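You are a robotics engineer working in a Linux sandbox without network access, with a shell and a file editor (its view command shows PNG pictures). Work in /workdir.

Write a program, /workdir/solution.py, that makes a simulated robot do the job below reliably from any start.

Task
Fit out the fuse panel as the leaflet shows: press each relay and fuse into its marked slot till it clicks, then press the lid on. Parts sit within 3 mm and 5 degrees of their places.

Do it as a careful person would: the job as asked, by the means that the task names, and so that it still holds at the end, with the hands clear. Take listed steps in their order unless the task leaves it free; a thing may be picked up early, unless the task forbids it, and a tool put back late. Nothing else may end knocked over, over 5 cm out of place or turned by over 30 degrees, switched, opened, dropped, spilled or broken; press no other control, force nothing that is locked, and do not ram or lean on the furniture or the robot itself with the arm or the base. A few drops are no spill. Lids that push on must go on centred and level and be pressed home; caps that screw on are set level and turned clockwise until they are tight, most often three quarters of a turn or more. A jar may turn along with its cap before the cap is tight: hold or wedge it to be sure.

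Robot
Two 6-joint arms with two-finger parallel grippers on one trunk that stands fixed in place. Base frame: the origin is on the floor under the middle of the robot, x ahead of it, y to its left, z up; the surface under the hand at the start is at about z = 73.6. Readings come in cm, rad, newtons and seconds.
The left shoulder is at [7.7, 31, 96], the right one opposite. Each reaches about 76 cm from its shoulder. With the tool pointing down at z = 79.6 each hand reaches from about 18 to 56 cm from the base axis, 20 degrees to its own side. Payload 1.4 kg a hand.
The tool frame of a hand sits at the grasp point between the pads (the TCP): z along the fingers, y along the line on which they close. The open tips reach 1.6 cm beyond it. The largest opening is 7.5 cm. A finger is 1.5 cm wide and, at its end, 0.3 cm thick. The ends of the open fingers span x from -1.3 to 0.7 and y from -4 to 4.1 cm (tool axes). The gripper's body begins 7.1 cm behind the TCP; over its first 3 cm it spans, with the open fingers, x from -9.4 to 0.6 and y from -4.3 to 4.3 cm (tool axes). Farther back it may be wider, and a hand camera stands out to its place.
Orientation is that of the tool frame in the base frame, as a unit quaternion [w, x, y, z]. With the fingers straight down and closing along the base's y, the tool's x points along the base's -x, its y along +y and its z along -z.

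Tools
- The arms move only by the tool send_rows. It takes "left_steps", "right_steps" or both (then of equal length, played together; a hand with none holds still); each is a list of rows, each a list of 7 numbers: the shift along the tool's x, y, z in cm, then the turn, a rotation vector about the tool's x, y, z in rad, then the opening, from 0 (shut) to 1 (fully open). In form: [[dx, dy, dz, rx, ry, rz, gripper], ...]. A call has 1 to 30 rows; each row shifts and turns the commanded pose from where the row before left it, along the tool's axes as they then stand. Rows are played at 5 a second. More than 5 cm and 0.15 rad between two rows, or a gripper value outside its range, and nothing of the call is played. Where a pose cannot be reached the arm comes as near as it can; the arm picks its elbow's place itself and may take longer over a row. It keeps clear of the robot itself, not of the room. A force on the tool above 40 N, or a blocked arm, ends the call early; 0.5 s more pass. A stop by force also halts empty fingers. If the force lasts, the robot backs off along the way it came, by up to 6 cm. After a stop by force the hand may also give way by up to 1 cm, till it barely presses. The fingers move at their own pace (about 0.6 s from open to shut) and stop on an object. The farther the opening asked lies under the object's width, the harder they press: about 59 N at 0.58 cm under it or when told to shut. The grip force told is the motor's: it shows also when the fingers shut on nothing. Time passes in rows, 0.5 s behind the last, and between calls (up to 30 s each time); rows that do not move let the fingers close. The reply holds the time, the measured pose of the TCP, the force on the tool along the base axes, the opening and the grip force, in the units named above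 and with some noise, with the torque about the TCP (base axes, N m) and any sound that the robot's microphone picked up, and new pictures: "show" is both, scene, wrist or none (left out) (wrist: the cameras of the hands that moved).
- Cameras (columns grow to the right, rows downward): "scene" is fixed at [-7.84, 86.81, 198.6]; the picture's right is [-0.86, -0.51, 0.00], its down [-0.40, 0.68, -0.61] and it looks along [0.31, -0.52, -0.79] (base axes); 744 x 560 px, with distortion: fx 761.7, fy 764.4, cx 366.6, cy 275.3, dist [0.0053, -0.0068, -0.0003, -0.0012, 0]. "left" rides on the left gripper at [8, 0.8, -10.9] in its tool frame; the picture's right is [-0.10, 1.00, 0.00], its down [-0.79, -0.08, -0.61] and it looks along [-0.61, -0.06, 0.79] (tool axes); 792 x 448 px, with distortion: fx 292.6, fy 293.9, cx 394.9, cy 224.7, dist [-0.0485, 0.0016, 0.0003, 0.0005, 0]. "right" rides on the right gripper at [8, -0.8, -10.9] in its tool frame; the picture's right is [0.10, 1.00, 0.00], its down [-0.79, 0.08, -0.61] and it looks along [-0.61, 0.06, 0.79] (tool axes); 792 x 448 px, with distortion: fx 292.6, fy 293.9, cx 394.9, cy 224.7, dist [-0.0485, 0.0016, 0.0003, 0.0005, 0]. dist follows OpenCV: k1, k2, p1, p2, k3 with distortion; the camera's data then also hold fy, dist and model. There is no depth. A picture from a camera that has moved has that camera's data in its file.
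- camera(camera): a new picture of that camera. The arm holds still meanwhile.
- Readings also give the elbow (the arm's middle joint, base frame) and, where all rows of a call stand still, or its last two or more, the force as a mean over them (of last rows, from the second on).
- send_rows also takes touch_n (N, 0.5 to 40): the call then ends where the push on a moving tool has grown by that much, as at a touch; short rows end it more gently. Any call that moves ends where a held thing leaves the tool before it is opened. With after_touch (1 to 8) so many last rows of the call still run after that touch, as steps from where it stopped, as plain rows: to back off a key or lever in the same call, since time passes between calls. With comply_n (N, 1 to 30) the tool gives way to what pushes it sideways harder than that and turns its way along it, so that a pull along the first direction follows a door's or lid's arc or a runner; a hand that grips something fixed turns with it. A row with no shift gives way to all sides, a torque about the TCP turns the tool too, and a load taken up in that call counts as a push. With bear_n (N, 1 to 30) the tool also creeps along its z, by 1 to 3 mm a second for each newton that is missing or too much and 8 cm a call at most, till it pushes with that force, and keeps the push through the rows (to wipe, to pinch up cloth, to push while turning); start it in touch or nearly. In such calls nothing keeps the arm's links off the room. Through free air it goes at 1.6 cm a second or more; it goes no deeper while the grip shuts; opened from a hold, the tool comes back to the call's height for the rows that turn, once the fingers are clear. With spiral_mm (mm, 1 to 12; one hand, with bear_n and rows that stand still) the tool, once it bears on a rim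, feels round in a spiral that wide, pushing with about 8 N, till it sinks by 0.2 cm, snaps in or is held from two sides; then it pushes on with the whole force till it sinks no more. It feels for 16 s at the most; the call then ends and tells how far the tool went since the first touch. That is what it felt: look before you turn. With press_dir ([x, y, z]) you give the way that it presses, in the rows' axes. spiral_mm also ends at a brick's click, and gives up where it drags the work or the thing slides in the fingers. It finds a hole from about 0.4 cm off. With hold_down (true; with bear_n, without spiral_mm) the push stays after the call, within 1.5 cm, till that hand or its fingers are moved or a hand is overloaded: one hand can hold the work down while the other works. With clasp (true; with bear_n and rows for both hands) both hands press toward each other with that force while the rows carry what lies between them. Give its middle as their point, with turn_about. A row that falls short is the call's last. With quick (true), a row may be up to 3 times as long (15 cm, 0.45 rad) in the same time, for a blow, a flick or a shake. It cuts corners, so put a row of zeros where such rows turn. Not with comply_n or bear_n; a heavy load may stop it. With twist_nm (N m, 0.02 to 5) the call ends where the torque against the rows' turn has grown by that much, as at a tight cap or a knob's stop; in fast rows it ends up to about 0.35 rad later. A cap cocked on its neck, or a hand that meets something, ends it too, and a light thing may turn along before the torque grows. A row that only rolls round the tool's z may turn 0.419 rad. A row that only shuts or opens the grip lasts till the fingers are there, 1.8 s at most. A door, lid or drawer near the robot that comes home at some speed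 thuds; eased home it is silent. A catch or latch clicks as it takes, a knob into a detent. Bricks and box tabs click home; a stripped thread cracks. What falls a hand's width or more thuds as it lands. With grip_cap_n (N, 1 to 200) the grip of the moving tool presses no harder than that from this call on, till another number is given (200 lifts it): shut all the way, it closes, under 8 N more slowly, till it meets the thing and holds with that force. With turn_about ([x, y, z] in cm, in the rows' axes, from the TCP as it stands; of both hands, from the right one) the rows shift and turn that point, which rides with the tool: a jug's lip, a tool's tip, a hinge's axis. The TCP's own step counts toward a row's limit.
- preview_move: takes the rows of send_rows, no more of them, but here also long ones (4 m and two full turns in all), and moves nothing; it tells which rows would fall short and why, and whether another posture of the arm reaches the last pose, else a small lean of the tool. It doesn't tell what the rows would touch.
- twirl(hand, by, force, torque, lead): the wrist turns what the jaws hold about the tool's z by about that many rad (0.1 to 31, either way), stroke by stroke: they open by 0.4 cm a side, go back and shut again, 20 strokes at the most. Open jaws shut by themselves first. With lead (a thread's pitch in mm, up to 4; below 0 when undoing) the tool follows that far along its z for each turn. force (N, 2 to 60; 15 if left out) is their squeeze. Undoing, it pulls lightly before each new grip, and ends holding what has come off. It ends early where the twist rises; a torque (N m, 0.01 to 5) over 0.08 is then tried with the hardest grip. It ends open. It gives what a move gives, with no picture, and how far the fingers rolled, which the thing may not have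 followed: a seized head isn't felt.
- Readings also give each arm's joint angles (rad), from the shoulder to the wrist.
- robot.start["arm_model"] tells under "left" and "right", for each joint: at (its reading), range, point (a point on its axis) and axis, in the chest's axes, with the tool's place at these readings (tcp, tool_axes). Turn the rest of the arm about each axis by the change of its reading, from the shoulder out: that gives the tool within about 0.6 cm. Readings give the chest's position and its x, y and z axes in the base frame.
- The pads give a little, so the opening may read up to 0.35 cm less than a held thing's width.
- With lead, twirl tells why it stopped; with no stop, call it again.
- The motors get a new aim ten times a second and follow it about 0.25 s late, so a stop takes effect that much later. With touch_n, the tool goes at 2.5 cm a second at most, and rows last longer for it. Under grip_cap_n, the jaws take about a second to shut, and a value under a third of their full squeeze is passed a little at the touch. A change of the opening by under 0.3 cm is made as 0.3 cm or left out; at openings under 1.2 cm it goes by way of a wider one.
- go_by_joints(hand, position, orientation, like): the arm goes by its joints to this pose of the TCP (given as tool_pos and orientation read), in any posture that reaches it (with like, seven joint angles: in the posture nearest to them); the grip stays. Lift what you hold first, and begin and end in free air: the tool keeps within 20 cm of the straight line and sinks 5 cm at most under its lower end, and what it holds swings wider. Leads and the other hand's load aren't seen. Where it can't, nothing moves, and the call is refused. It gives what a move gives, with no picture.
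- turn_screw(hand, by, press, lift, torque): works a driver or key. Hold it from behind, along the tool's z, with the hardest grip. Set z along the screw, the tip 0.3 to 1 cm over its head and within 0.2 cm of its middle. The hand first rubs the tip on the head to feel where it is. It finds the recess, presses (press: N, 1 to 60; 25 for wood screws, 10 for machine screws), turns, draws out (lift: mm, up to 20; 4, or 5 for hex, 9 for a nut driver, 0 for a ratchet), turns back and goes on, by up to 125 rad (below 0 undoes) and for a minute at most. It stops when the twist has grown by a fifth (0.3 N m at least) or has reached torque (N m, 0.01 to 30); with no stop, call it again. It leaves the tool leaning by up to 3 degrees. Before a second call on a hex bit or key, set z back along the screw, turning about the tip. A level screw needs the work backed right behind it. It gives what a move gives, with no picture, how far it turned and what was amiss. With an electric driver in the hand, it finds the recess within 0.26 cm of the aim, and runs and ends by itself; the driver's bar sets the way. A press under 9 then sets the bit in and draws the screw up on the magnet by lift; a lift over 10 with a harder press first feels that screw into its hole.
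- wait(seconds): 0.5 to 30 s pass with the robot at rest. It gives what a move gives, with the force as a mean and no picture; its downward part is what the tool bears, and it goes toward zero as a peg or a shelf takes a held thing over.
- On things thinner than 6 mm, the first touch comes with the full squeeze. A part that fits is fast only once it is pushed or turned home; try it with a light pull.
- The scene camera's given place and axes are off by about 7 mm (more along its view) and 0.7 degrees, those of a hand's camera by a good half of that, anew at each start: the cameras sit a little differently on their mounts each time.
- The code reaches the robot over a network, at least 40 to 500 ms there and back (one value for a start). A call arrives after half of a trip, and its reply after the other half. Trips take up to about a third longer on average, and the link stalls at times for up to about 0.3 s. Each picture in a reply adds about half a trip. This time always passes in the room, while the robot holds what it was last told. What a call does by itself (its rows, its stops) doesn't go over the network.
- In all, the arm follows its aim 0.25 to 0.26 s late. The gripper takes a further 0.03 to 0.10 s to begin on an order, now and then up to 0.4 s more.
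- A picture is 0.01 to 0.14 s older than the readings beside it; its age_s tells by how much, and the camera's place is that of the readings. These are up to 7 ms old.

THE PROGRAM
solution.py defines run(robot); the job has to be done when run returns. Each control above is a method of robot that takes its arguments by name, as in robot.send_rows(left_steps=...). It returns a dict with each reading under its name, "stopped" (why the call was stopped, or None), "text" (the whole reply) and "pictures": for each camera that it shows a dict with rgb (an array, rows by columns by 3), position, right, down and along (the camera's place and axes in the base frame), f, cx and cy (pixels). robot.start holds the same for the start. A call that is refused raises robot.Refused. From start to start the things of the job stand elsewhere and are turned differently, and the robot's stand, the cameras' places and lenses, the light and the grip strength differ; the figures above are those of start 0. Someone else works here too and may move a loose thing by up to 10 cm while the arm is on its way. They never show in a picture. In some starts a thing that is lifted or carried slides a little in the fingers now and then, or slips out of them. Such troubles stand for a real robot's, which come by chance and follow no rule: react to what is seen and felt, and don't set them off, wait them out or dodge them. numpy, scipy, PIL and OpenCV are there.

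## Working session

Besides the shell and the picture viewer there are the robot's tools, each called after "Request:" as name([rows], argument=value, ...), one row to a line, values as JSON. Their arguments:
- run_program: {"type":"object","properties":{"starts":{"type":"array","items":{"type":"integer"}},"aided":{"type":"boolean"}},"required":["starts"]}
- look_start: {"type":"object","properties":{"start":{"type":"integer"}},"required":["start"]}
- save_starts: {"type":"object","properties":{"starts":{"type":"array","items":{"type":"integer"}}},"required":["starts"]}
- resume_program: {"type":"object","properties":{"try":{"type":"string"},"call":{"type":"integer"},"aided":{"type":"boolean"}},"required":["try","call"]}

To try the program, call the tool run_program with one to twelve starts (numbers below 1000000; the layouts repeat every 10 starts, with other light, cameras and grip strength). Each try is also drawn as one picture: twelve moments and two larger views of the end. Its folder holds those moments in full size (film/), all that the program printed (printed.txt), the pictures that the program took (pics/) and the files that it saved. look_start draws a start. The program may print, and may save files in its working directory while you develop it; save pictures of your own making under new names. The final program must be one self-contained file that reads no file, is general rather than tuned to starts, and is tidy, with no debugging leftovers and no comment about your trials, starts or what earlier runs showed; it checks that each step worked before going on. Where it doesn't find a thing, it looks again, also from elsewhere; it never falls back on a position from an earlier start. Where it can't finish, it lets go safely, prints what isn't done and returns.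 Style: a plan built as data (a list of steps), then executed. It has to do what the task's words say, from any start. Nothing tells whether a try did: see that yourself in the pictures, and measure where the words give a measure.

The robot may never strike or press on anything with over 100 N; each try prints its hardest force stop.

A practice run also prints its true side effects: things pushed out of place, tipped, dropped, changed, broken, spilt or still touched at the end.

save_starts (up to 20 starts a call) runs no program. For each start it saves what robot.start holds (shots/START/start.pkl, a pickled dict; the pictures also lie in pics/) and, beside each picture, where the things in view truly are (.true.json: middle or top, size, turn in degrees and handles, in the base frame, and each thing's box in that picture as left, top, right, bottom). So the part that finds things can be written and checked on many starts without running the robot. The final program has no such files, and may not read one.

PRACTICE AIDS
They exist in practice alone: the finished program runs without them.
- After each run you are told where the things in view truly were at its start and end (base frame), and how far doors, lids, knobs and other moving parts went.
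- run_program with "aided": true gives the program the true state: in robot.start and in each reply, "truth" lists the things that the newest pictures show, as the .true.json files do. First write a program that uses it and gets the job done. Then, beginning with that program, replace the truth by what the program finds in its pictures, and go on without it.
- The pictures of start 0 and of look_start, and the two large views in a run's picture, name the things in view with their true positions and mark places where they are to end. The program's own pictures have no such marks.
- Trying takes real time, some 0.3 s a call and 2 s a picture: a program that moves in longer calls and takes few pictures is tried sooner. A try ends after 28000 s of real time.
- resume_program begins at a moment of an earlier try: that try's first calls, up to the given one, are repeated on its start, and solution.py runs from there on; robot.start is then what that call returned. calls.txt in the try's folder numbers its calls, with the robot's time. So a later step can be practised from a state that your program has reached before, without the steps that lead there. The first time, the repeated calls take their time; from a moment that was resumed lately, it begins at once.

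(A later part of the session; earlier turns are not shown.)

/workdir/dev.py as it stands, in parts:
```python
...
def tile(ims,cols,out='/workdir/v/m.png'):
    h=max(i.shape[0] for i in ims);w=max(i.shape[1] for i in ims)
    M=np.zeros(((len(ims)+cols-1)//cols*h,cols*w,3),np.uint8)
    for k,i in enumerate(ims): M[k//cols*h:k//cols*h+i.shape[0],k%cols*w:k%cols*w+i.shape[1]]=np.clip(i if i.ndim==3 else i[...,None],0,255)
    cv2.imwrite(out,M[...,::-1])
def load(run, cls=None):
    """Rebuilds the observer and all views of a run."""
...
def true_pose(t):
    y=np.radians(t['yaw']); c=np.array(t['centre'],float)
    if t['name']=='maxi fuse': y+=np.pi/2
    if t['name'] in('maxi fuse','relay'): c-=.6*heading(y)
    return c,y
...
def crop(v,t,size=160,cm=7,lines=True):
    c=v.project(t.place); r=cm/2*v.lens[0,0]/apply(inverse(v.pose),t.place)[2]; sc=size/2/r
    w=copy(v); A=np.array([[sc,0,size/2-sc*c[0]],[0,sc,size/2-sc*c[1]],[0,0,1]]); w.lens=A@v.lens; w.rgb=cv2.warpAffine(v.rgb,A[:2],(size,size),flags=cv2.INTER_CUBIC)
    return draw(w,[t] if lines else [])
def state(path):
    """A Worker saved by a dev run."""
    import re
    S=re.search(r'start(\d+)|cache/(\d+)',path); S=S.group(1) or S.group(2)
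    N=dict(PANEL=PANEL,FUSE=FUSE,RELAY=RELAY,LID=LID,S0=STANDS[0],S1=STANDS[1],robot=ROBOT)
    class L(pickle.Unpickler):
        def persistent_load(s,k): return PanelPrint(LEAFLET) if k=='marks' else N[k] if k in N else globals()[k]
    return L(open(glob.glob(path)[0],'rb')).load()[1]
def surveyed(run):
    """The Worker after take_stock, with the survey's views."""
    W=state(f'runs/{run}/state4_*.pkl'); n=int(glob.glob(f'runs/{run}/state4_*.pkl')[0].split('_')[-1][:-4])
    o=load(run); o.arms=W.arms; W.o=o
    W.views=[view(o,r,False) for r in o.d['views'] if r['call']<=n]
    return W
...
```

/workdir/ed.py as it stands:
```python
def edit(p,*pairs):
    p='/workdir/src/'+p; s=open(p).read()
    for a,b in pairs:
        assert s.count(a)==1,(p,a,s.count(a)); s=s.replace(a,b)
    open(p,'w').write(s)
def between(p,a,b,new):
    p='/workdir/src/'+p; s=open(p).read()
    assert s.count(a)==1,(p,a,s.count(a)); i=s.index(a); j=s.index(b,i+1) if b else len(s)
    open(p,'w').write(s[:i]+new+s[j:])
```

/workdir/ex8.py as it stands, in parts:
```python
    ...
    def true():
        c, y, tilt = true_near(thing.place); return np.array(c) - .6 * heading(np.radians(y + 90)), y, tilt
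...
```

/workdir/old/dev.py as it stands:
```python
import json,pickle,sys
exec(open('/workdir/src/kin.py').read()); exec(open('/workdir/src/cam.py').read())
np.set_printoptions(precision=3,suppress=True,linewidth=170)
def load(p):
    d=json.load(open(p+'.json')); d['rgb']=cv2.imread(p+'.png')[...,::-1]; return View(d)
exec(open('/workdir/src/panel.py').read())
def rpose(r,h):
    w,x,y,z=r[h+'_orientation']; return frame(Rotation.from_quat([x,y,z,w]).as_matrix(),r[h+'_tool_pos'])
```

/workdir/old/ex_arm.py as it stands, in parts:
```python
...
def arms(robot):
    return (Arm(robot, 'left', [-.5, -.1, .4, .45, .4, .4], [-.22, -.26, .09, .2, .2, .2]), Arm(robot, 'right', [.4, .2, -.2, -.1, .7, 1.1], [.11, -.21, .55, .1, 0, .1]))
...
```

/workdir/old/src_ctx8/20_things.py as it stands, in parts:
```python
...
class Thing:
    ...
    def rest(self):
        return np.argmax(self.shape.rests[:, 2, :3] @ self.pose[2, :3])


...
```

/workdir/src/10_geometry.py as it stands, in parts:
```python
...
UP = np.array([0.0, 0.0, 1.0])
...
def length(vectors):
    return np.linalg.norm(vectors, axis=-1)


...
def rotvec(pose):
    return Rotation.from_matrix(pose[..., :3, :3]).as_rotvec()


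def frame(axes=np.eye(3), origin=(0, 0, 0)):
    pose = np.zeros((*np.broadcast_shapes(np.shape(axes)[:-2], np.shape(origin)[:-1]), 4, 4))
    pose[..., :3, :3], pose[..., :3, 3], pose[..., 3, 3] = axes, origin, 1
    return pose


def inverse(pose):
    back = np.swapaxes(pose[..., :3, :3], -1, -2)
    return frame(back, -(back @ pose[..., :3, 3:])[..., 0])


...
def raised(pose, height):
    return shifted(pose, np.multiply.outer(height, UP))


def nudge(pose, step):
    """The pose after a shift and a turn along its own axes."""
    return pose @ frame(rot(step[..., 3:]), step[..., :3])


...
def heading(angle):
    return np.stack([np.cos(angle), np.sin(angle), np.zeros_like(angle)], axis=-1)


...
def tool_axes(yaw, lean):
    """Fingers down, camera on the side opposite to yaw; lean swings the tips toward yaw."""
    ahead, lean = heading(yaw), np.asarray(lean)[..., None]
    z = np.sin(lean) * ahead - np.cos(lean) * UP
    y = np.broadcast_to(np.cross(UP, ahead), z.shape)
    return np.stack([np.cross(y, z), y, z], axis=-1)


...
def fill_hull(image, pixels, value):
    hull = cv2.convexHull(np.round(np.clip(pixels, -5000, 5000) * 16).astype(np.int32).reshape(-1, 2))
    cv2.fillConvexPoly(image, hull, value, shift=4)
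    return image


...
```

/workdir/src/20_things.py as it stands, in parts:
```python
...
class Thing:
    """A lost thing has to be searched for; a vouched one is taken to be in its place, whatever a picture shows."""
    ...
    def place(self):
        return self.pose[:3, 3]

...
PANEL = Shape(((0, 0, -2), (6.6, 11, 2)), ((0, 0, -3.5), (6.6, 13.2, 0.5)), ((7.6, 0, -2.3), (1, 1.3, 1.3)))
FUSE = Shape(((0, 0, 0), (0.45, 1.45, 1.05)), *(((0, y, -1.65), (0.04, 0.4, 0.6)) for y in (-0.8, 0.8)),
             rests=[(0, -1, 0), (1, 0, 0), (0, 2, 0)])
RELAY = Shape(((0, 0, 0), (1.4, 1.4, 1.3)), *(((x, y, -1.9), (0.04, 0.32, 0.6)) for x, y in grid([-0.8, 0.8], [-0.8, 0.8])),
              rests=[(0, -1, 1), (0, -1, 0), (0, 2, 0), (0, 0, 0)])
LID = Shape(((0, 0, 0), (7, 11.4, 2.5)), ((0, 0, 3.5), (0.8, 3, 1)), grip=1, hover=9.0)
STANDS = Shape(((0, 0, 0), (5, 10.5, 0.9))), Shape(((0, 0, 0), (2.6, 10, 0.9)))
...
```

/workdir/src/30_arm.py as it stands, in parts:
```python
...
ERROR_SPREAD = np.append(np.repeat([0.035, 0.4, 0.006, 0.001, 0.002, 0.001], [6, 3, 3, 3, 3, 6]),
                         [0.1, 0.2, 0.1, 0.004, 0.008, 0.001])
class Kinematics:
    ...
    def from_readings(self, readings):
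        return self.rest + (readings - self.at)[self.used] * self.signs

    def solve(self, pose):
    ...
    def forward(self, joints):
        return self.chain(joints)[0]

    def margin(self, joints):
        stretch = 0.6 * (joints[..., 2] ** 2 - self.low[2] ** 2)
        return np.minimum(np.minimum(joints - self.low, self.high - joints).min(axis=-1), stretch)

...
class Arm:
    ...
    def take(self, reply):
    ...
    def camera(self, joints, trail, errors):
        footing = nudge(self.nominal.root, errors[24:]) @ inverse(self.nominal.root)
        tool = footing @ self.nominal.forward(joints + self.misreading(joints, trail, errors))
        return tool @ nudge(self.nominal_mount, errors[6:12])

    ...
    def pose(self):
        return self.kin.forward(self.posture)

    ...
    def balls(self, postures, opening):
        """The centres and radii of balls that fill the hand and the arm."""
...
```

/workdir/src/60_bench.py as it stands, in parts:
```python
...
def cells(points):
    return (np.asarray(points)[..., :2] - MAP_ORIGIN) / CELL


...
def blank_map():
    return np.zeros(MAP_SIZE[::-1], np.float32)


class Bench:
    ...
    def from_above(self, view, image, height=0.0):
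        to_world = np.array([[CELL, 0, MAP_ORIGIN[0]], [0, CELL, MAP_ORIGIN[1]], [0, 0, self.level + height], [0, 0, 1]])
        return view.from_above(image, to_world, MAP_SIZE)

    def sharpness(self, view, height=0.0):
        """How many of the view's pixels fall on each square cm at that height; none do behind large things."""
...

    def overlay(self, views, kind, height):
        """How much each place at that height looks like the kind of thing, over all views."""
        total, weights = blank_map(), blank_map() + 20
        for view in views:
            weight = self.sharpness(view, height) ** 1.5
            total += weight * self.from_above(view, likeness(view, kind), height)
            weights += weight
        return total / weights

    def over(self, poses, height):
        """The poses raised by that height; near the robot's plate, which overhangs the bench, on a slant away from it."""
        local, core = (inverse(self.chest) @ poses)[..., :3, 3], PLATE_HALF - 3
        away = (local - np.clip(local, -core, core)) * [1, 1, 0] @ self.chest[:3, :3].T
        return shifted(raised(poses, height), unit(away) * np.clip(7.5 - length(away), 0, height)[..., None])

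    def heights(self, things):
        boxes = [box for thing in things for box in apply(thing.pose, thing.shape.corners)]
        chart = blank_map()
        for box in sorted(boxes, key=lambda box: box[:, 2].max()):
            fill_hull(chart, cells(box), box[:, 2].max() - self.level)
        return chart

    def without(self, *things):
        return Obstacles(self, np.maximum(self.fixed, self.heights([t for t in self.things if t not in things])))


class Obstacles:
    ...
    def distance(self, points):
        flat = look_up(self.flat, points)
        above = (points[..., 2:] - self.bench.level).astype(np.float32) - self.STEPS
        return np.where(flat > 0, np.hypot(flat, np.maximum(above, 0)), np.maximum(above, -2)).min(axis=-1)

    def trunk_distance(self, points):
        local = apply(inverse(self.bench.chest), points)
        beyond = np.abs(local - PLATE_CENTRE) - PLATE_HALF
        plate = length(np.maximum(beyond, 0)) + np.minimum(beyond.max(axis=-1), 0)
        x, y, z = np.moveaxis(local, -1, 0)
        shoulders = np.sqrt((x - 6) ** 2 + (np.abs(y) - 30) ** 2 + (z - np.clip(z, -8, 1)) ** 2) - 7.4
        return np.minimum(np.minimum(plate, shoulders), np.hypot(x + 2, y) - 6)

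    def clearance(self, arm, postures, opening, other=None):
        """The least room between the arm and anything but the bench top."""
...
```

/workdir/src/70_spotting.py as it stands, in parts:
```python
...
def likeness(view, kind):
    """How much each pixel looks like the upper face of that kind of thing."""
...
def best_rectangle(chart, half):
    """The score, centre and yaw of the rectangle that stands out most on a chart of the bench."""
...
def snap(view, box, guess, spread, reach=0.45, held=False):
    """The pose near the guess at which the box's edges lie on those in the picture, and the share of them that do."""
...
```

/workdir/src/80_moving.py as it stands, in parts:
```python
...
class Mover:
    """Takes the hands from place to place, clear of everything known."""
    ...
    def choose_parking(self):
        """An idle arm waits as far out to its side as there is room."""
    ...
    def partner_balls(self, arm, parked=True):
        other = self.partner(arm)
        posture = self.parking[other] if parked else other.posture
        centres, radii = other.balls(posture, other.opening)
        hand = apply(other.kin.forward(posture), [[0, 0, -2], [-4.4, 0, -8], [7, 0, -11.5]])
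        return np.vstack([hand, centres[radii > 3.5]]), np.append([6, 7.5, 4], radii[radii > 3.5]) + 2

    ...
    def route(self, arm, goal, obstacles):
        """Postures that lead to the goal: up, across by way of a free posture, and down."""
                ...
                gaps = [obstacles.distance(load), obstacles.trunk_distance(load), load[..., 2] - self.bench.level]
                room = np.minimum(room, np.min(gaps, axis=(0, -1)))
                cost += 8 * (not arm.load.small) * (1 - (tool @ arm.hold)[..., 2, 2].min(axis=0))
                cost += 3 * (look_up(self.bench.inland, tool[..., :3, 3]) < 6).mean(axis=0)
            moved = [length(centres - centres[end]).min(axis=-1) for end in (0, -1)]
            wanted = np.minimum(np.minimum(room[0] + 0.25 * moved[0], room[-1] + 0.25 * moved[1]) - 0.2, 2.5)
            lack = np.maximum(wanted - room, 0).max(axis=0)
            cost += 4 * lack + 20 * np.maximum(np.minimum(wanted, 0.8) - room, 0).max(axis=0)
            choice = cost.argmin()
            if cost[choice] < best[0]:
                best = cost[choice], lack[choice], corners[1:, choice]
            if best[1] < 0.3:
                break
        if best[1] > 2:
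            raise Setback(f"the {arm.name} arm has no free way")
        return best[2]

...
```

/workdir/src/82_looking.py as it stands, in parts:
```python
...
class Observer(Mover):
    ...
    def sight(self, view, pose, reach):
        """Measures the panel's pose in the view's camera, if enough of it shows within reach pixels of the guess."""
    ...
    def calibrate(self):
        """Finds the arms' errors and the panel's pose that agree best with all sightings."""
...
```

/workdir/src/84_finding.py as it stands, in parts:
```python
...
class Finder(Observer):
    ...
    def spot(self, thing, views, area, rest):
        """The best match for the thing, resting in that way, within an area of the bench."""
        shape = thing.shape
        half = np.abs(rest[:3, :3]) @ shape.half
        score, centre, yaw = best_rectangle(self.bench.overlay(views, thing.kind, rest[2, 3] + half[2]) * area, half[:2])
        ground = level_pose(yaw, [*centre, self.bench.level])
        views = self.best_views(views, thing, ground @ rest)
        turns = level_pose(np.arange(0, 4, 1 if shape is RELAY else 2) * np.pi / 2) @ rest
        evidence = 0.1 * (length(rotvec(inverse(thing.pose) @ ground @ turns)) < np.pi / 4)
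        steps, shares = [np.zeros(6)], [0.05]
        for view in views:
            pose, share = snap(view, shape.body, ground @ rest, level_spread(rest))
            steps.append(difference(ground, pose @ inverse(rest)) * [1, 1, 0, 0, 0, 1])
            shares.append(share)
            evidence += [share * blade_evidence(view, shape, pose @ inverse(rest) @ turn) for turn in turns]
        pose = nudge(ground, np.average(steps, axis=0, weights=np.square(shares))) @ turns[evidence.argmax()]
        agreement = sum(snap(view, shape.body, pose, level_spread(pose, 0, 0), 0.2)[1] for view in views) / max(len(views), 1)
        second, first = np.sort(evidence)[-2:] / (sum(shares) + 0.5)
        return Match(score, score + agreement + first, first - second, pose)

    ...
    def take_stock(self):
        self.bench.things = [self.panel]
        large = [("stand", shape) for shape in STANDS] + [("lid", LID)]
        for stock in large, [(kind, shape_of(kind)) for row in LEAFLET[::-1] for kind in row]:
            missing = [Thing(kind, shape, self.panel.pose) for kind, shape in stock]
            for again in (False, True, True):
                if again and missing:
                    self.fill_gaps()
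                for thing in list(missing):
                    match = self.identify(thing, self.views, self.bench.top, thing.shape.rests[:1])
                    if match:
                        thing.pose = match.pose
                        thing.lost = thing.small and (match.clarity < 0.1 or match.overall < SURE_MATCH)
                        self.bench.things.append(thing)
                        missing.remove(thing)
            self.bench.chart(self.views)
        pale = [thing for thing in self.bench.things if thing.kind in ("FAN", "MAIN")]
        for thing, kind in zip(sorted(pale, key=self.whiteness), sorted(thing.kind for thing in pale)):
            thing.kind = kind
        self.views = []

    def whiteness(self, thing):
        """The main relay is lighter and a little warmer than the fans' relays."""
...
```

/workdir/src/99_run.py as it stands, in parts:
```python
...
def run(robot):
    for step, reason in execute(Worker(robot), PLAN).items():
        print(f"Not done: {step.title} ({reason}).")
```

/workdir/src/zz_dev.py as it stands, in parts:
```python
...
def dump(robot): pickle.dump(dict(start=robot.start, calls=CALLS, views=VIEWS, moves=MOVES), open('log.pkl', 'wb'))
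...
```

```bash
cd /workdir && grep "spot lid\|MOVE.*lid" runs/028_start16/log.txt runs/029_start28/log.txt | cut -c1-170 | sed 's/  */ /g' | head -14; cat > t10.py <<'E'
"""lid detection against the truth"""
from synth import *
from multiprocessing import Pool
cv2.setNumThreads(1)
def true_lid(W,n):
    T={}
    for f in glob.glob(f'/workdir/shots/{n}/pics/*.true.json'):
        for t in json.load(open(f))['things']: T[(t['name'],*t['centre'])]=t
    P=np.array([true_pose(t)[0] for t in T.values() if t['name'] in('relay','maxi fuse')]); p=P[:,0]+1j*P[:,1]
    c=np.array([t.place[0]+1j*t.place[1] for t in W.bench.things if t.small]); c=c[np.abs(c[:,None]-p).argmin(0)]; k=np.abs(c-p)<3.5; c,p=c[k],p[k]
    a=((c-c.mean())*np.conj(p-p.mean())).sum(); a/=abs(a)
    L=[t for t in T.values() if t['name']=='fuse panel lid'][0]; z=a*(L['centre'][0]+1j*L['centre'][1]-p.mean())+c.mean()
    return np.array([z.real,z.imag,0]),np.radians(L['yaw'])+np.angle(a)+np.pi/2
def f(run):
    W=surveyed(run); b=W.bench
    try: p,yaw=true_lid(W,run.split('start')[1])
    except IndexError: return
    b.things=[W.panel]+[t for t in b.things if t.kind=='stand']
    area=b.top&(b.inland>0)&(b.heights(b.things)==0)
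    near=fill_hull(blank_map(),cells(p+19*heading(np.arange(12)*.52)),1)>0
    t=Thing('lid',LID,W.panel.pose); m=W.spot(t,W.views,area&near,LID.rests[0]); m2=W.spot(t,W.views,area&~near,LID.rests[0])
    return m.colour,m2.colour,m.overall,m2.overall,length(m.pose[:2,3]-p[:2]),abs((np.degrees(rotvec(m.pose)[2]-yaw)+90)%180-90)
runs=sorted({f.split('/')[1] for f in glob.glob('runs/02[0589]*/state4_*.pkl')+glob.glob('runs/021*[679]/state4_*.pkl') if 'state4_0' not in f})
with Pool(2) as p: R=p.map(f,runs,1)
runs=[r for r,x in zip(runs,R) if x]; R=np.array([x for x in R if x])
print(len(R)); print(np.percentile(R,[0,10,50,90,100],axis=0))
for i in np.argsort(-R[:,4])[:4]: print(runs[i],R[i])
E
time python3 t10.py; cat > /tmp/a.py <<'E'
from ed import *
between('60_bench.py','    def overlay(','    def over(self','''    def overlay(self, views, kind, heights):
        """How much each place looks like the kind of thing at all of those heights, over all views."""
        total, weights = blank_map(), blank_map() + 20
        for view in views:
            weight, alike = np.min([self.sharpness(view, height) for height in heights], axis=0) ** 1.5, likeness(view, kind)
            total += weight * np.min([self.from_above(view, alike, height) for height in heights], axis=0)
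            weights += weight
        return total / weights

''')
edit('84_finding.py',('''        score, centre, yaw = best_rectangle(self.bench.overlay(views, thing.kind, rest[2, 3] + half[2]) * area, half[:2])
''','''        heights = rest[2, 3] + half[2] * np.array([1, -0.9] if shape is LID else [1])
        score, centre, yaw = best_rectangle(self.bench.overlay(views, thing.kind, heights) * area, half[:2])
'''),('''within an area of the bench."""
        shape = thing''','''within an area of the bench.

        The lid has to be dark from top to foot, which tells it from the drawings on the leaflet.
        """
        shape = thing'''))
E
python3 - < /tmp/a.py; python3 t10.py
```

```text
runs/028_start16/log.txt:[36 130s] spot lid [0.56 0.71 0. ] [81.27 -3.1 77.16] 0
runs/028_start16/log.txt:[578 1445s] MOVE drag lid right 13.4 lean 25 25 X [81.27 -3.1 77.16] [78.77 -3.1 77.16] rest 0
runs/028_start16/log.txt:[592 1504s] spot lid [0.5 0.57 0. ] [ 57.55 -20.51 77.16] 0
runs/028_start16/log.txt:[592 1504s] MOVE carry lid right 3.8 lean 53 53 [ 57.55 -20.51 77.16] [32. 4. 77.16] rest 0
runs/028_start16/log.txt:[598 1527s] spot lid [0.79 1.22 0.05] [ 58.28 -24.5 77.16] 0
runs/028_start16/log.txt:[598 1527s] MOVE drag lid right 5.9 lean 37 37 [ 58.28 -24.5 77.16] [ 55.66 -24.5 77.16] rest 0
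runs/028_start16/log.txt:[608 1556s] spot lid [0.64 1.16 0.04] [ 56.02 -24.51 77.16] 0
runs/028_start16/log.txt:[608 1556s] MOVE carry lid right 3.3 lean 53 53 X [ 56.02 -24.51 77.16] [34. 20. 77.16] rest 0
runs/028_start16/log.txt:[622 1590s] MOVE fit lid left 0.9 lean 34 34 [33.77 19.68 77.16] [53.42 9.77 79.96] rest 0
runs/029_start28/log.txt:[36 118s] spot lid [0.46 0.69 0.07] [ 68.6 -20.5 77.5] 0
runs/029_start28/log.txt:[86 300s] MOVE carry lid right 9.3 lean 48 48 [ 68.6 -20.5 77.5] [ 38. -26. 77.5] rest 0
runs/029_start28/log.txt:[99 334s] spot lid [0.66 1.04 0.05] [ 73.24 -21.18 77.5 ] 0
runs/029_start28/log.txt:[99 334s] MOVE carry lid right 10.4 lean 53 53 [ 73.24 -21.18 77.5 ] [ 38. -26. 77.5] rest 0
runs/029_start28/log.txt:[113 364s] MOVE rake lid left 6.4 lean 53 -37 X [ 37.79 -25.89 77.5 ] [77.29 22.88 85.14] rest 0
40
[[0.46 0.41 0.69 0.5  0.22 0.  ]
 [0.51 0.42 0.91 0.52 0.34 0.06]
 [0.58 0.45 1.07 0.59 0.45 0.24]
 [0.65 0.5  1.17 0.64 0.7  0.76]
 [0.73 0.52 1.23 0.71 4.72 1.18]]
029_start28 [0.46 0.43 0.69 0.54 4.72 0.17]
029_start80 [0.51 0.52 0.91 0.61 0.77 0.22]
025_start57 [0.57 0.42 1.03 0.58 0.72 1.18]
020_start0 [0.53 0.47 0.91 0.53 0.71 1.15]
40
[[0.55 0.21 1.01 0.31 0.12 0.03]
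 [0.59 0.22 1.09 0.35 0.18 0.07]
 [0.66 0.25 1.19 0.39 0.3  0.28]
 [0.75 0.29 1.29 0.47 0.46 0.76]
 [0.79 0.36 1.38 0.54 0.54 1.01]]
020_start45 [0.71 0.24 1.2  0.42 0.54 0.13]
028_start4 [0.65 0.24 1.2  0.38 0.54 0.73]
020_start4 [0.65 0.23 1.19 0.39 0.49 0.38]
029_start8 [0.62 0.25 1.03 0.45 0.49 0.24]
real	1m9.849s
user	2m14.092s
sys	0m2.318s
```

```bash
cd /workdir && cat > /tmp/a.py <<'E'
from dev import *
W=state('cache/12.pkl'); o=load('029_start12'); a=W.arms[0]
SH=[PANEL,FUSE,RELAY,LID,*STANDS]
r=[r for r in o.d['views'] if r['call']<=249][-1]
W.bench.things=[Thing(k,SH[s],p) for k,s,p,_ in r['things']]
for x in W.arms: x.take(o.d['calls'][248][1]); x.opening=x.width
print(a.posture,W.parking[a],a.pose[:3,3],W.arms[1].posture,W.parking[W.arms[1]])
ob=W.bench.without(); other=W.partner_balls(a,False)
for h in (0,1,3,6,10,15): q=a.kin.solve(raised(a.pose,h)); print(h,q,a.kin.margin(q),ob.clearance(a,q,7.3,other),ob.clearance(a,q,7.3))
for q in np.linspace(a.posture,W.parking[a],8): print(ob.clearance(a,q,7.3,other),ob.clearance(a,q,7.3))
ims=[]
for r in o.d['views']:
    if r['call'] in (36,43,48,56,63,69,78,95):
        v=view(o,r); ims.append(crop(v,Thing('',FUSE,r['snaps'][0][1]),300,10))
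tile(ims,4)
E
python3 - < /tmp/a.py
```

```text
[-0.04  0.12  1.98  0.52 -0.24  0.36] [ 1.04 -0.12  1.49  1.77  0.01 -0.01] [41.34 26.38 87.28] [-1.03 -0.11  1.49  1.77 -0.02  0.02] [-1.03 -0.12  1.5   1.77 -0.02  0.02]
0 [-0.04  0.12  1.98  0.52 -0.24  0.36] 0.8389615714245173 3.612551975250244 3.612551975250244
1 [-0.04  0.1   1.96  0.56 -0.24  0.36] 0.8623973761194819 4.5818174362182615 4.5818174362182615
3 [-0.04  0.07  1.91  0.65 -0.24  0.36] 0.9133996974871144 6.547313022613525 6.547313022613525
6 [-0.03  0.03  1.82  0.77 -0.24  0.36] 0.9203467309445483 9.0 9.0
10 [-0.03  0.    1.68  0.93 -0.24  0.36] 0.7588322553650968 9.0 9.0
15 [-0.03  0.    1.49  1.13 -0.24  0.36] 0.5601176286995349 9.0 9.0
3.612551975250244 3.612551975250244
5.744113254547119 5.744113254547119
9.0 9.0
9.0 9.0
8.362683627462422 8.362683627462422
7.33914794921875 7.33914794921875
4.742248916625977 4.742248916625977
2.7414738655090334 2.7414738655090334
```

View /workdir/v/m.png

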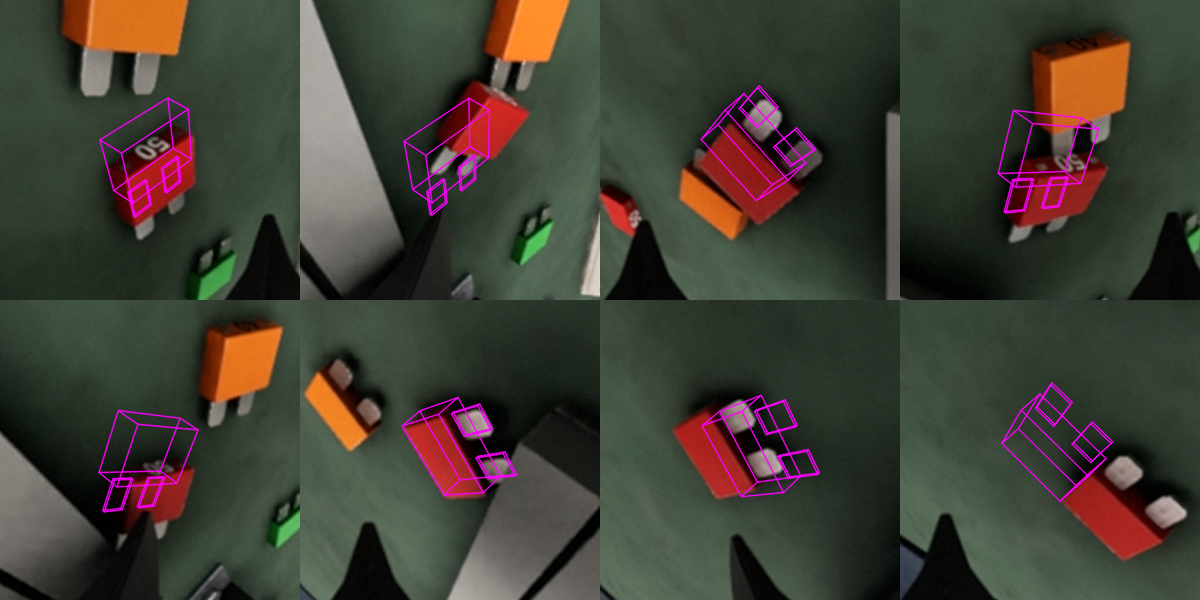

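```bash
cd /workdir && cat > /tmp/a.py <<'E'
from dev import *
W=state('cache/12.pkl'); o=load('029_start12'); a=W.arms[0]
SH=[PANEL,FUSE,RELAY,LID,*STANDS]
r=[r for r in o.d['views'] if r['call']<=249][-1]
W.bench.things=[Thing(k,SH[s],p) for k,s,p,_ in r['things']]
for x in W.arms: x.take(o.d['calls'][248][1]); x.opening=x.width
ob=W.bench.without(); other=W.partner_balls(a,False)
print(a.width,a.errors)
Q=np.linspace(a.posture,W.parking[a],200)[-24:]
print(ob.clearance(a,Q,7.3,other)); print(ob.clearance(a,Q,a.width,other))
try: print(W.route(a,W.parking[a],ob))
except Setback as e: print(e)
c,rad=a.balls(W.parking[a],7.3); d=ob.distance(c)-rad; print(c[d.argmin()],d.min(),(ob.trunk_distance(c)).min())
E
python3 - < /tmp/a.py; ls -la cache | head -40 | awk '{print $6,$7,$8,$9}' | tr '\n' ';'
```

```text
7.34 [-0.05 -0.01  0.   -0.09  0.01 -0.06 -0.17 -0.35  0.4   0.   -0.   -0.    0.    0.    0.    0.    0.    0.    0.   -0.    0.    0.    0.    0.   -0.01 -0.01  0.02  0.   -0.02 -0.  ]
[4.2  4.15 4.09 4.09 3.94 3.89 3.84 3.79 3.79 3.74 3.44 3.44 3.34 3.29 3.29 3.24 3.19 3.19 2.89 2.84 2.84 2.79 2.74 2.74]
[4.2  4.15 4.09 4.04 3.94 3.89 3.84 3.79 3.79 3.74 3.44 3.44 3.34 3.29 3.29 3.24 3.19 3.19 2.89 2.84 2.84 2.79 2.74 2.74]
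the left arm has no free way
[ 20.38  55.02 119.97] 2.7414738655090334 4.740216052820168
   ;Jan 4 05:57 .;Jan 4 06:16 ..;Jan 4 02:05 0.pkl;Jan 4 02:05 1.pkl;Jan 4 02:05 11.pkl;Jan 4 02:05 12.pkl;Jan 4 02:16 14.pkl;Jan 4 05:04 15.pkl;Jan 4 05:04 16.pkl;Jan 4 02:16 18.pkl;Jan 4 05:04 19.pkl;Jan 4 02:11 2.pkl;Jan 4 02:06 20.pkl;Jan 4 03:24 21.pkl;Jan 4 05:04 22.pkl;Jan 4 05:04 25.pkl;Jan 4 05:57 28.pkl;Jan 4 02:15 3.pkl;Jan 4 03:25 30.pkl;Jan 4 03:25 38.pkl;Jan 4 05:03 4.pkl;Jan 4 05:04 43.pkl;Jan 4 02:16 45.pkl;Jan 4 02:11 5.pkl;Jan 4 03:24 57.pkl;Jan 4 02:16 6.pkl;Jan 4 05:04 64.pkl;Jan 4 02:15 7.pkl;Jan 4 05:04 79.pkl;Jan 4 05:57 8.pkl;Jan 4 05:57 80.pkl;Jan 4 05:03 83.pkl;Jan 4 02:16 9.pkl;
```

```bash
cd /workdir && cat >> /tmp/a.py <<'E'
Q=np.linspace(a.posture,W.parking[a],40); print(ob.clearance(a,Q,7.3,other))
ends=a.kin.forward(np.array([a.posture,W.parking[a]])); print(a.kin.solve(raised(ends[:,None],np.array([0,3,6])))); print(a.load,a.kin.low,a.kin.high)
import inspect
src=open('src/80_moving.py').read().replace("            choice = cost.argmin()\n","            choice = cost.argmin()\n            if spread==0: print(room[:,0],wanted[:,0],lack)\n")
exec(src); 
try: Mover.route(W,a,W.parking[a],ob)
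except Setback: pass
E
python3 - < /tmp/a.py | tail -22
```

```text
7.34 [-0.05 -0.01  0.   -0.09  0.01 -0.06 -0.17 -0.35  0.4   0.   -0.   -0.    0.    0.    0.    0.    0.    0.    0.   -0.    0.    0.    0.    0.   -0.01 -0.01  0.02  0.   -0.02 -0.  ]
[4.2  4.15 4.09 4.09 3.94 3.89 3.84 3.79 3.79 3.74 3.44 3.44 3.34 3.29 3.29 3.24 3.19 3.19 2.89 2.84 2.84 2.79 2.74 2.74]
[4.2  4.15 4.09 4.04 3.94 3.89 3.84 3.79 3.79 3.74 3.44 3.44 3.34 3.29 3.29 3.24 3.19 3.19 2.89 2.84 2.84 2.79 2.74 2.74]
the left arm has no free way
[ 20.38  55.02 119.97] 2.7414738655090334 4.740216052820168
[3.61 4.26 5.01 5.04 5.2  5.44 5.92 6.5  7.29 7.98 8.81 9.   9.   9.   9.   9.   9.   8.98 8.82 8.68 8.56 8.46 8.38 8.33 8.3  8.29 8.31 7.99 7.29 6.79 6.04 5.59 5.04 4.84 4.29 4.09 3.79 3.34 2.89
 2.74]
[[[-0.04  0.12  1.98  0.52 -0.24  0.36]
  [-0.04  0.07  1.91  0.65 -0.24  0.36]
  [-0.03  0.03  1.82  0.77 -0.24  0.36]]

 [[ 1.04 -0.12  1.49  1.77  0.01 -0.01]
  [ 1.04 -0.09  1.34  1.89  0.01 -0.01]
  [ 1.03 -0.04  1.17  2.02  0.01 -0.02]]]
None [-3.07 -1.54  0.15 -1.38 -1.52 -2.12] [2.53 2.05 2.82 1.69 1.55 2.  ]
[3.61 3.61 3.61 3.61 3.61 3.61 3.61 4.46 4.99 5.17 5.61 6.22 7.06 8.12 9.   9.   9.   9.   9.   9.   8.79 8.61 8.61 8.62 8.65 8.69 8.75 8.14 7.14 6.14 5.14 4.29 3.54 2.74 2.2  1.6  1.1  0.5  0.5
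 1.2  1.6  2.29 2.49 2.74] [2.5 2.5 2.5 2.5 2.5 2.5 2.5 2.5 2.5 2.5 2.5 2.5 2.5 2.5 2.5 2.5 2.5 2.5 2.5 2.5 2.5 2.5 2.5 2.5 2.5 2.5 2.5 2.5 2.5 2.5 2.5 2.5 2.5 2.5 2.5 2.5 2.5 2.5 2.5 2.5 2.5 2.5 2.5 2.5] [2.  3.1 5.8 6.4 6.4 6.4 2.  3.1 5.8 6.4 6.4 6.4 2.  3.1 5.8 6.4 6.4 6.4 2.  3.1 5.8 6.4 6.4 6.4 2.  3.1 5.8 6.4 6.4 6.4 2.  3.1 5.8 6.4 6.4 6.4]
```

```bash
cd /workdir && cat > /tmp/a.py <<'E'
from ed import *
edit('84_finding.py',("        self.views = []\n","        self.views = []\n        self.choose_parking()\n"))
from dev import *
import dev
cv2.setNumThreads(1)
ls=dev.least_squares; R=[]
def spy(*a,**k): r=ls(*a,**k); R.append(r); return r
dev.least_squares=spy
for run in ('028_start22','025_start22','028_start16','028_start15','028_start43','029_start8'):
    W=surveyed(run)
    for v in W.views: W.sight(v,W.panel.pose,0)
    W.calibrate(); r=R[-1]; C=np.linalg.inv(r.jac.T@r.jac)
    for k,a in enumerate(W.arms):
        out=[]
        for reach,lean,sw in ((45,.3,0),(60,.6,0),(66,.75,0),(66,.75,.5),(66,.75,-.5)):
            q=a.nominal.solve(frame(tool_axes(sw,lean),a.kin.base*[1,1,0]+reach*heading(sw)+(W.bench.level+1)*UP))
            f=lambda e:(a.camera(q,0,e)@inverse(nudge(a.nominal_mount,e[6:12])))[:3,3]
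            J=np.zeros((3,len(C))); J[:,4+30*k:34+30*k]=np.array([(f(a.errors+.01*d)-f(a.errors))*100 for d in np.diag(ERROR_SPREAD)]).T; J[:,:3]=-np.eye(3)
            out.append(np.sqrt((J@C@J.T)[2,2]))
        el=[v.joints[2] for v in W.views if v.arm is a and v.sighting]
        print(run,a.name,np.array(out),'elbow',np.round([min(el),max(el)],2),'z',np.round(r.x[4+30*k:34+30*k],1))
E
python3 - < /tmp/a.py
```

```text
028_start22 left [0.07 0.1  0.12 0.16 0.09] elbow [0.61 1.68] z [-1.4 -0.1  0.  -2.5  0.4 -1.3 -0.4 -0.3 -1.3  1.7  0.2 -0.   0.   0.2  0.2  0.5 -0.   0.  -0.8 -0.  -0.   0.1 -1.2 -0.7 -0.1  0.1  0.7  0.9  0.3 -0. ]
028_start22 right [0.06 0.07 0.08 0.06 0.13] elbow [0.51 1.68] z [-1.2  0.4 -0.2  1.3 -0.7  0.   0.5  0.2  0.1 -0.9  1.2  0.8 -0.  -0.2  0.8 -0.5  0.7 -0.   0.2  0.   0.   0.5 -0.4 -0.2  0.1 -0.1 -0.7  0.6  0.  -0. ]
025_start22 left [0.07 0.1  0.12 0.16 0.09] elbow [0.6  1.67] z [-1.5 -0.1  0.1 -2.4  0.4 -1.4 -0.4 -0.3 -1.3  1.7  0.2 -0.1 -0.   0.3 -0.   0.3 -0.1  0.  -0.8 -0.  -0.   0.2 -0.8 -0.9 -0.1  0.1  0.4  0.9  0.3 -0. ]
025_start22 right [0.06 0.07 0.08 0.06 0.13] elbow [0.55 1.68] z [-1.2  0.4 -0.1  1.3 -0.7  0.   0.5  0.3  0.  -0.8  1.2  0.8  0.  -0.2  0.2 -0.1  0.9 -0.   0.3  0.   0.  -0.5 -0.4 -0.5  0.1 -0.1 -0.4  0.6 -0.1 -0. ]
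028_start16 left [0.05 0.07 0.08 0.1  0.07] elbow [0.57 1.79] z [ 0.4  0.6 -0.2  1.5 -1.   2.4 -0.7 -0.7 -1.2 -1.3 -1.1 -0.2  0.  -0.5  0.6 -0.1  0.6 -0.   0.2  0.  -0.   0.3  0.1 -0.1  0.   0.3 -0.6  1.9 -1.   0. ]
028_start16 right [0.08 0.09 0.1  0.06 0.2 ] elbow [0.56 1.69] z [ 0.1  0.2  0.1  0.5  0.6 -0.7  0.2  0.  -0.9  0.   1.2  0.7  0.   0.1  0.7  0.6  0.6 -0.   0.1 -0.  -0.  -0.3 -0.7 -1.2 -0.  -0.3  0.6  0.1 -0.4  0. ]
028_start15 left [0.05 0.06 0.06 0.08 0.05] elbow [0.57 1.79] z [-0.3  0.4 -0.4 -1.3 -0.5 -1.1 -0.9 -0.7 -0.2 -0.3  0.  -0.  -0.  -0.2  0.5  0.3 -0.3  0.   0.1  0.1  0.1  0.7 -0.2 -0.8 -0.   0.7 -0.1  0.8 -0.5 -0. ]
028_start15 right [0.08 0.09 0.1  0.05 0.18] elbow [0.56 1.68] z [-0.5 -0.  -0.  -0.3 -0.1  0.7  0.6  0.5 -0.1 -0.  -1.1 -0.8  0.   0.1  0.7  0.2  0.5 -0.  -0.1  0.1  0.1 -0.3  0.2 -0.9  0.  -0.7  0.1 -0.   0.9 -0. ]
028_start43 left [0.07 0.08 0.09 0.16 0.06] elbow [0.56 1.68] z [-0.8  0.3 -0.2 -1.4 -0.2 -0.1 -0.7 -0.3  2.   0.4  0.7  0.7 -0.   0.1 -0.3 -0.2  0.2  0.  -0.3  0.  -0.  -0.   0.  -0.5 -0.1  0.2  0.7 -0.2 -0.1 -0. ]
028_start43 right [0.06 0.06 0.07 0.06 0.13] elbow [0.63 1.92] z [-0.7  0.3 -0.2  0.6 -0.5 -0.5  1.4 -0.1 -1.5 -0.3  0.2 -0.3  0.  -0.2  0.1  0.1  0.4  0.   0.   0.  -0.   0.8  0.8 -0.4  0.1 -0.2 -0.7  0.5  0.3 -0. ]
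029_start8 left [0.05 0.06 0.06 0.09 0.05] elbow [0.62 1.66] z [ 0.3  0.5 -0.1  0.1 -1.1 -2.5 -0.4 -0.3 -0.1 -0.3  0.6  0.  -0.  -0.1  0.2 -0.2  0.3 -0.  -0.1  0.   0.   0.2  0.3 -1.1  0.   2.8 -0.9  0.7 -1.4  0. ]
029_start8 right [0.06 0.07 0.08 0.06 0.12] elbow [0.58 1.64] z [-0.3  0.1  0.1 -0.   1.1  2.  -1.1  0.2 -0.1 -0.2  0.   0.7 -0.   0.1 -0.   0.3  0.4 -0.   0.3  0.1  0.1 -0.8  0.3 -0.3 -0.  -2.8  0.9 -1.2  0.8 -0. ]
```

```bash
cd /workdir && cat > /tmp/a.py <<'E'
from dev import *
from multiprocessing import Pool
cv2.setNumThreads(1)
def f(run):
    o=load(run); out=[]
    for r in o.d['views']:
        if r['snaps'] and r['snaps'][0][0]==1 and r['snaps'][0][3]==.8 and r['file']:
            _,guess,spread,reach,held,pose,share=r['snaps'][0]
            if abs(guess[2,0])<.9 or share<.3: continue
            v=view(o,r); sp=spread.copy(); sp[0]=1
            p,s=snap(v,FUSE.body,pose,sp,.4); p,s=snap(v,FUSE.body,p,sp,.3)
            if s>.6: out.append([r['call'],r['arm']=='right',length((pose[:3,3]-v.arm.kin.base)[:2]),*v.joints,*(p-guess)[:3,3],share,s])
    return np.array(out)
runs=['028_start22','028_start16','028_start15','029_start8','029_start28','029_start12','029_start80']
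with Pool(2) as p: R=p.map(f,runs,1)
pickle.dump(dict(zip(runs,R)),open('/tmp/dz.pkl','wb'))
for run,A in zip(runs,R):
    print(run,len(A),[ (lo,np.round([A[k,11].mean(),A[k,11].std()],2).tolist()) for lo,hi in((0,50),(50,64),(64,99)) for k in [(A[:,2]>lo)&(A[:,2]<=hi)] if k.any()])
for run in('028_start22','029_start12'):
    A=R[runs.index(run)]; print(A[(A[:,1]==0)&(A[:,2]>50)])
E
python3 - < /tmp/a.py
```

```text
028_start22 28 [(0, [-0.27, 0.24]), (50, [0.21, 0.25]), (64, [0.56, 0.36])]
028_start16 24 [(0, [-0.33, 0.18]), (50, [-0.04, 0.09]), (64, [0.11, 0.01])]
028_start15 25 [(0, [-0.42, 0.17]), (50, [0.03, 0.16]), (64, [0.08, 0.0])]
029_start8 29 [(0, [0.1, 0.05]), (50, [0.09, 0.1]), (64, [0.06, 0.12])]
029_start28 29 [(0, [0.12, 0.0]), (50, [0.02, 0.09]), (64, [0.0, 0.09])]
029_start12 19 [(50, [0.07, 0.07]), (64, [0.39, 0.29])]
029_start80 28 [(50, [-0.02, 0.08]), (64, [-0.02, 0.13])]
[[ 41.     0.    57.18  -0.06   0.94   1.02   0.61   0.05  -0.05  -0.33   0.03   0.04   0.67   0.68]
 [ 50.     0.    54.64   0.21   0.81   1.27   0.5   -0.11   0.18   0.38   0.38   0.16   0.68   0.68]
 [ 51.     0.    57.29  -0.17   0.94   1.02   0.62   0.11  -0.13  -0.22   0.04   0.04   0.82   0.82]
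 [ 60.     0.    56.86   0.17   0.94   1.02   0.71  -0.34   0.51   0.31   0.3    0.14   0.82   0.82]
 [ 61.     0.    61.51  -0.28   1.14   0.64   0.79  -0.01   0.02  -0.74  -0.04   0.55   0.62   0.76]
 [ 69.     0.    55.16   0.     0.9    1.07   0.73  -0.41   0.64   0.15   0.26   0.12   0.83   0.83]
 [315.     0.    50.9   -0.21   1.19   0.39   1.64  -0.22   1.62  -0.87  -0.08   0.75   0.53   0.76]
 [468.     0.    55.03  -0.15   1.09   0.6    1.25   0.42  -0.94  -0.44  -0.35   0.41   0.79   0.79]
 [501.     0.    66.55   0.06   1.28   0.35   0.86  -0.15   0.19  -1.01  -0.21   0.87   0.49   0.78]
 [512.     0.    66.46   0.05   1.28   0.34   0.87  -0.13   0.17  -1.1   -0.31   0.87   0.61   0.78]
 [523.     0.    66.56   0.05   1.29   0.36   0.85  -0.13   0.17  -0.92  -0.31   0.8    0.54   0.78]
 [534.     0.    65.92   0.08   1.12   0.84   0.46   0.05  -1.23  -0.26  -0.01   0.22   0.63   0.64]]
[[ 16.     0.    56.75  -0.23   0.79   1.49   0.16  -0.13   1.36  -0.14   0.05  -0.06   0.72   0.75]
 [ 25.     0.    58.54  -0.24   0.96   0.93   0.73   0.2   -0.24  -0.    -0.14   0.17   0.81   0.78]
 [ 26.     0.    58.58  -0.19   0.98   0.91   0.68  -0.06   0.1   -0.09   0.1    0.12   0.74   0.73]
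 [ 35.     0.    57.75  -0.24   0.98   0.9    0.74   0.24  -0.31   0.04   0.29   0.13   0.82   0.78]
 [ 36.     0.    72.23  -0.12   1.34   0.52   0.37  -0.24   1.4   -0.54  -0.32   0.6    0.56   0.71]
 [ 84.     0.    71.86   0.08   1.38   0.36   0.59  -0.17   1.39  -0.92  -0.23   1.05   0.74   0.82]
 [102.     0.    65.9    0.28   1.12   0.82   0.48  -0.09   1.32  -0.26   0.06   0.25   0.83   0.82]
 [111.     0.    52.45   0.27   0.66   1.72   0.06  -0.07   1.32  -0.24   0.4    0.04   0.82   0.82]
 [120.     0.    72.16  -0.07   1.34   0.52   0.44   0.41  -1.44  -0.62  -0.2    0.53   0.46   0.68]
 [130.     0.    68.87   0.17   1.14   0.94   0.17   0.21  -1.29  -0.02  -0.59  -0.07   0.68   0.67]
 [131.     0.    68.74   0.09   1.19   0.76   0.37  -0.07   1.3   -0.43   0.1    0.32   0.82   0.78]
 [141.     0.    68.61   0.34   1.13   0.89   0.35  -0.27   1.47   0.33   0.48   0.26   0.82   0.82]
 [142.     0.    68.53   0.3    1.2    0.73   0.39  -0.12   1.34  -0.46  -0.01   0.44   0.72   0.82]
 [151.     0.    55.58   0.38   0.75   1.67  -0.07  -0.17   1.38  -0.61   0.39   0.04   0.83   0.82]
 [201.     0.    67.57  -0.18   1.11   0.92   0.3   -0.18   1.38  -0.19   0.06   0.11   0.69   0.71]
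 [215.     0.    71.07  -0.     1.35   0.41   0.65   0.42  -1.53  -0.69  -0.25   0.72   0.44   0.67]
 [225.     0.    68.86   0.24   1.16   0.81   0.39   0.25  -1.35  -0.11  -0.57   0.07   0.71   0.72]
 [226.     0.    68.82   0.23   1.19   0.75   0.41  -0.28   1.48  -0.31  -0.05   0.41   0.68   0.82]
 [236.     0.    61.83   0.36   0.92   1.31   0.17  -0.39   1.57  -0.24   0.47   0.07   0.83   0.82]]
```

```bash
cd /workdir && cat > /tmp/a.py <<'E'
from dev import *
np.set_printoptions(precision=3)
o=load('028_start22'); a=o.arms[0]
for r in o.d['views']:
    if r['call'] in (41,61,315,501,534):
        v=view(o,r); rep=o.d['calls'][r['call']-1][1]; q=a.nominal.from_readings(rep['left_joint angles'])
        print(r['call'],q,v.joints-q,rep['left_tool_pos']-a.nominal.forward(q)[:3,3],json.load(open(r['file']+'.json'))['age_s'])
print(a.errors.reshape(5,6))
R=pickle.load(open('/tmp/dz.pkl','rb'))
for run,A in R.items():
    for s in (0,1): print(run,s,[ (lo,int(k.sum()),round(A[k,11].mean(),2).item()) for lo,hi in((0,.45),(.45,.65),(.65,.9),(.9,1.3),(1.3,3)) for k in [(A[:,5]>lo)&(A[:,5]<=hi)&(A[:,1]==s)&(A[:,2]>50)] if k.any()])
W=surveyed('028_start22')
for v in W.views:
    if v.arm is W.arms[0] and W.sight(v,W.panel.pose,0): print(v.call,v.joints.round(2),v.pose[:3,3].round(),(v.pose@v.sighting[0]-W.panel.pose)[:3,3].round(2))
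E
python3 - < /tmp/a.py
```

```text
41 [-0.061  0.941  1.021  0.605  0.047 -0.049] [-0.    -0.001  0.001 -0.    -0.001 -0.001] [-0.016 -0.019 -0.018] 0.097
61 [-0.284  1.138  0.64   0.783 -0.009  0.019] [-0.001 -0.    -0.002  0.002  0.001  0.001] [-0.025  0.011  0.036] 0.091
315 [-0.208  1.197  0.37   1.655 -0.227  1.62 ] [-0.    -0.01   0.019 -0.011  0.002 -0.   ] [-0.04   0.037  0.018] 0.109
501 [ 0.059  1.285  0.345  0.863 -0.147  0.188] [ 0.001 -0.001 -0.     0.001 -0.001  0.001] [-0.019  0.065  0.032] 0.079
534 [ 0.075  1.124  0.841  0.462  0.049 -1.234] [ 0.002 -0.001  0.003 -0.003 -0.004  0.001] [-0.049  0.048 -0.011] 0.094
[[-0.05  -0.002  0.002 -0.087  0.014 -0.047]
 [-0.16  -0.113 -0.518  0.01   0.001 -0.   ]
 [ 0.001  0.001  0.001  0.005  0.003  0.003]
 [ 0.001 -0.    -0.     0.002  0.001  0.   ]
 [-0.011  0.029  0.069  0.004 -0.014 -0.   ]]
028_start22 0 [(0, 4, 0.82), (0.45, 2, 0.48), (0.65, 1, 0.22), (0.9, 5, 0.1)]
028_start22 1 [(0, 1, 0.03), (0.9, 2, -0.04)]
028_start16 0 [(0.45, 3, 0.01), (0.65, 3, -0.01), (0.9, 1, -0.12), (1.3, 1, 0.18)]
028_start16 1 [(0.9, 1, -0.08)]
028_start15 0 [(0, 1, 0.37), (0.45, 2, 0.15), (0.65, 6, -0.01), (0.9, 3, 0.05), (1.3, 1, -0.15)]
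028_start15 1 [(0.9, 1, -0.2)]
029_start8 0 [(0, 2, 0.08), (0.45, 7, 0.03), (0.65, 10, 0.06), (0.9, 3, 0.08), (1.3, 4, 0.13)]
029_start8 1 []
029_start28 0 [(0, 4, -0.01), (0.45, 12, 0.0), (0.65, 5, -0.0), (0.9, 3, 0.12), (1.3, 4, -0.01)]
029_start28 1 []
029_start12 0 [(0, 2, 0.88), (0.45, 2, 0.56), (0.65, 6, 0.29), (0.9, 5, 0.09), (1.3, 4, 0.02)]
029_start12 1 []
029_start80 0 [(0.65, 1, 0.15)]
029_start80 1 [(0, 4, -0.16), (0.45, 7, -0.01), (0.65, 6, -0.01), (0.9, 6, 0.01), (1.3, 4, 0.02)]
0 [0.59 0.08 1.54 1.51 0.02 0.58] [ 19.  47. 108.] [-0.01  0.   -0.04]
1 [ 0.58 -0.15  1.53  1.53 -0.65  1.2 ] [ 23.  48. 108.] [ 0.07 -0.16 -0.01]
2 [ 0.58 -0.26  1.65  1.14 -0.36  0.48] [ 21.  44. 108.] [ 0.09 -0.08 -0.09]
20 [-0.37  0.7   1.13  1.07  0.08 -0.45] [37. 11. 94.] [ 0.02 -0.03 -0.01]
21 [-0.58  0.85  0.81  1.21  0.13 -0.74] [36. -1. 95.] [ 0.04 -0.01  0.01]
22 [-0.54  0.94  0.61  1.5   0.4  -0.74] [37.  2. 95.] [-0.14  0.01  0.15]
23 [-0.64  0.88  0.94  0.95  0.64 -0.82] [39. -3. 87.] [-0.02  0.01  0.01]
24 [-0.43  0.47  1.68  0.36 -0.35  0.42] [39. 16. 88.] [ 0.02  0.02 -0.03]
25 [-0.44  0.59  1.28  1.17 -0.49  1.01] [42. 19. 93.] [ 0.03 -0.   -0.08]
26 [-0.59  0.68  0.92  1.38 -0.08  1.66] [ 52.  11. 103.] [-0.01  0.03 -0.04]
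27 [-0.76  0.64  1.25  1.46  0.16  1.18] [40. 13. 99.] [-0.01 -0.02  0.01]
28 [-0.84  0.68  1.22  1.17  0.49  1.71] [ 45.   3. 103.] [-0.01  0.01  0.04]
```

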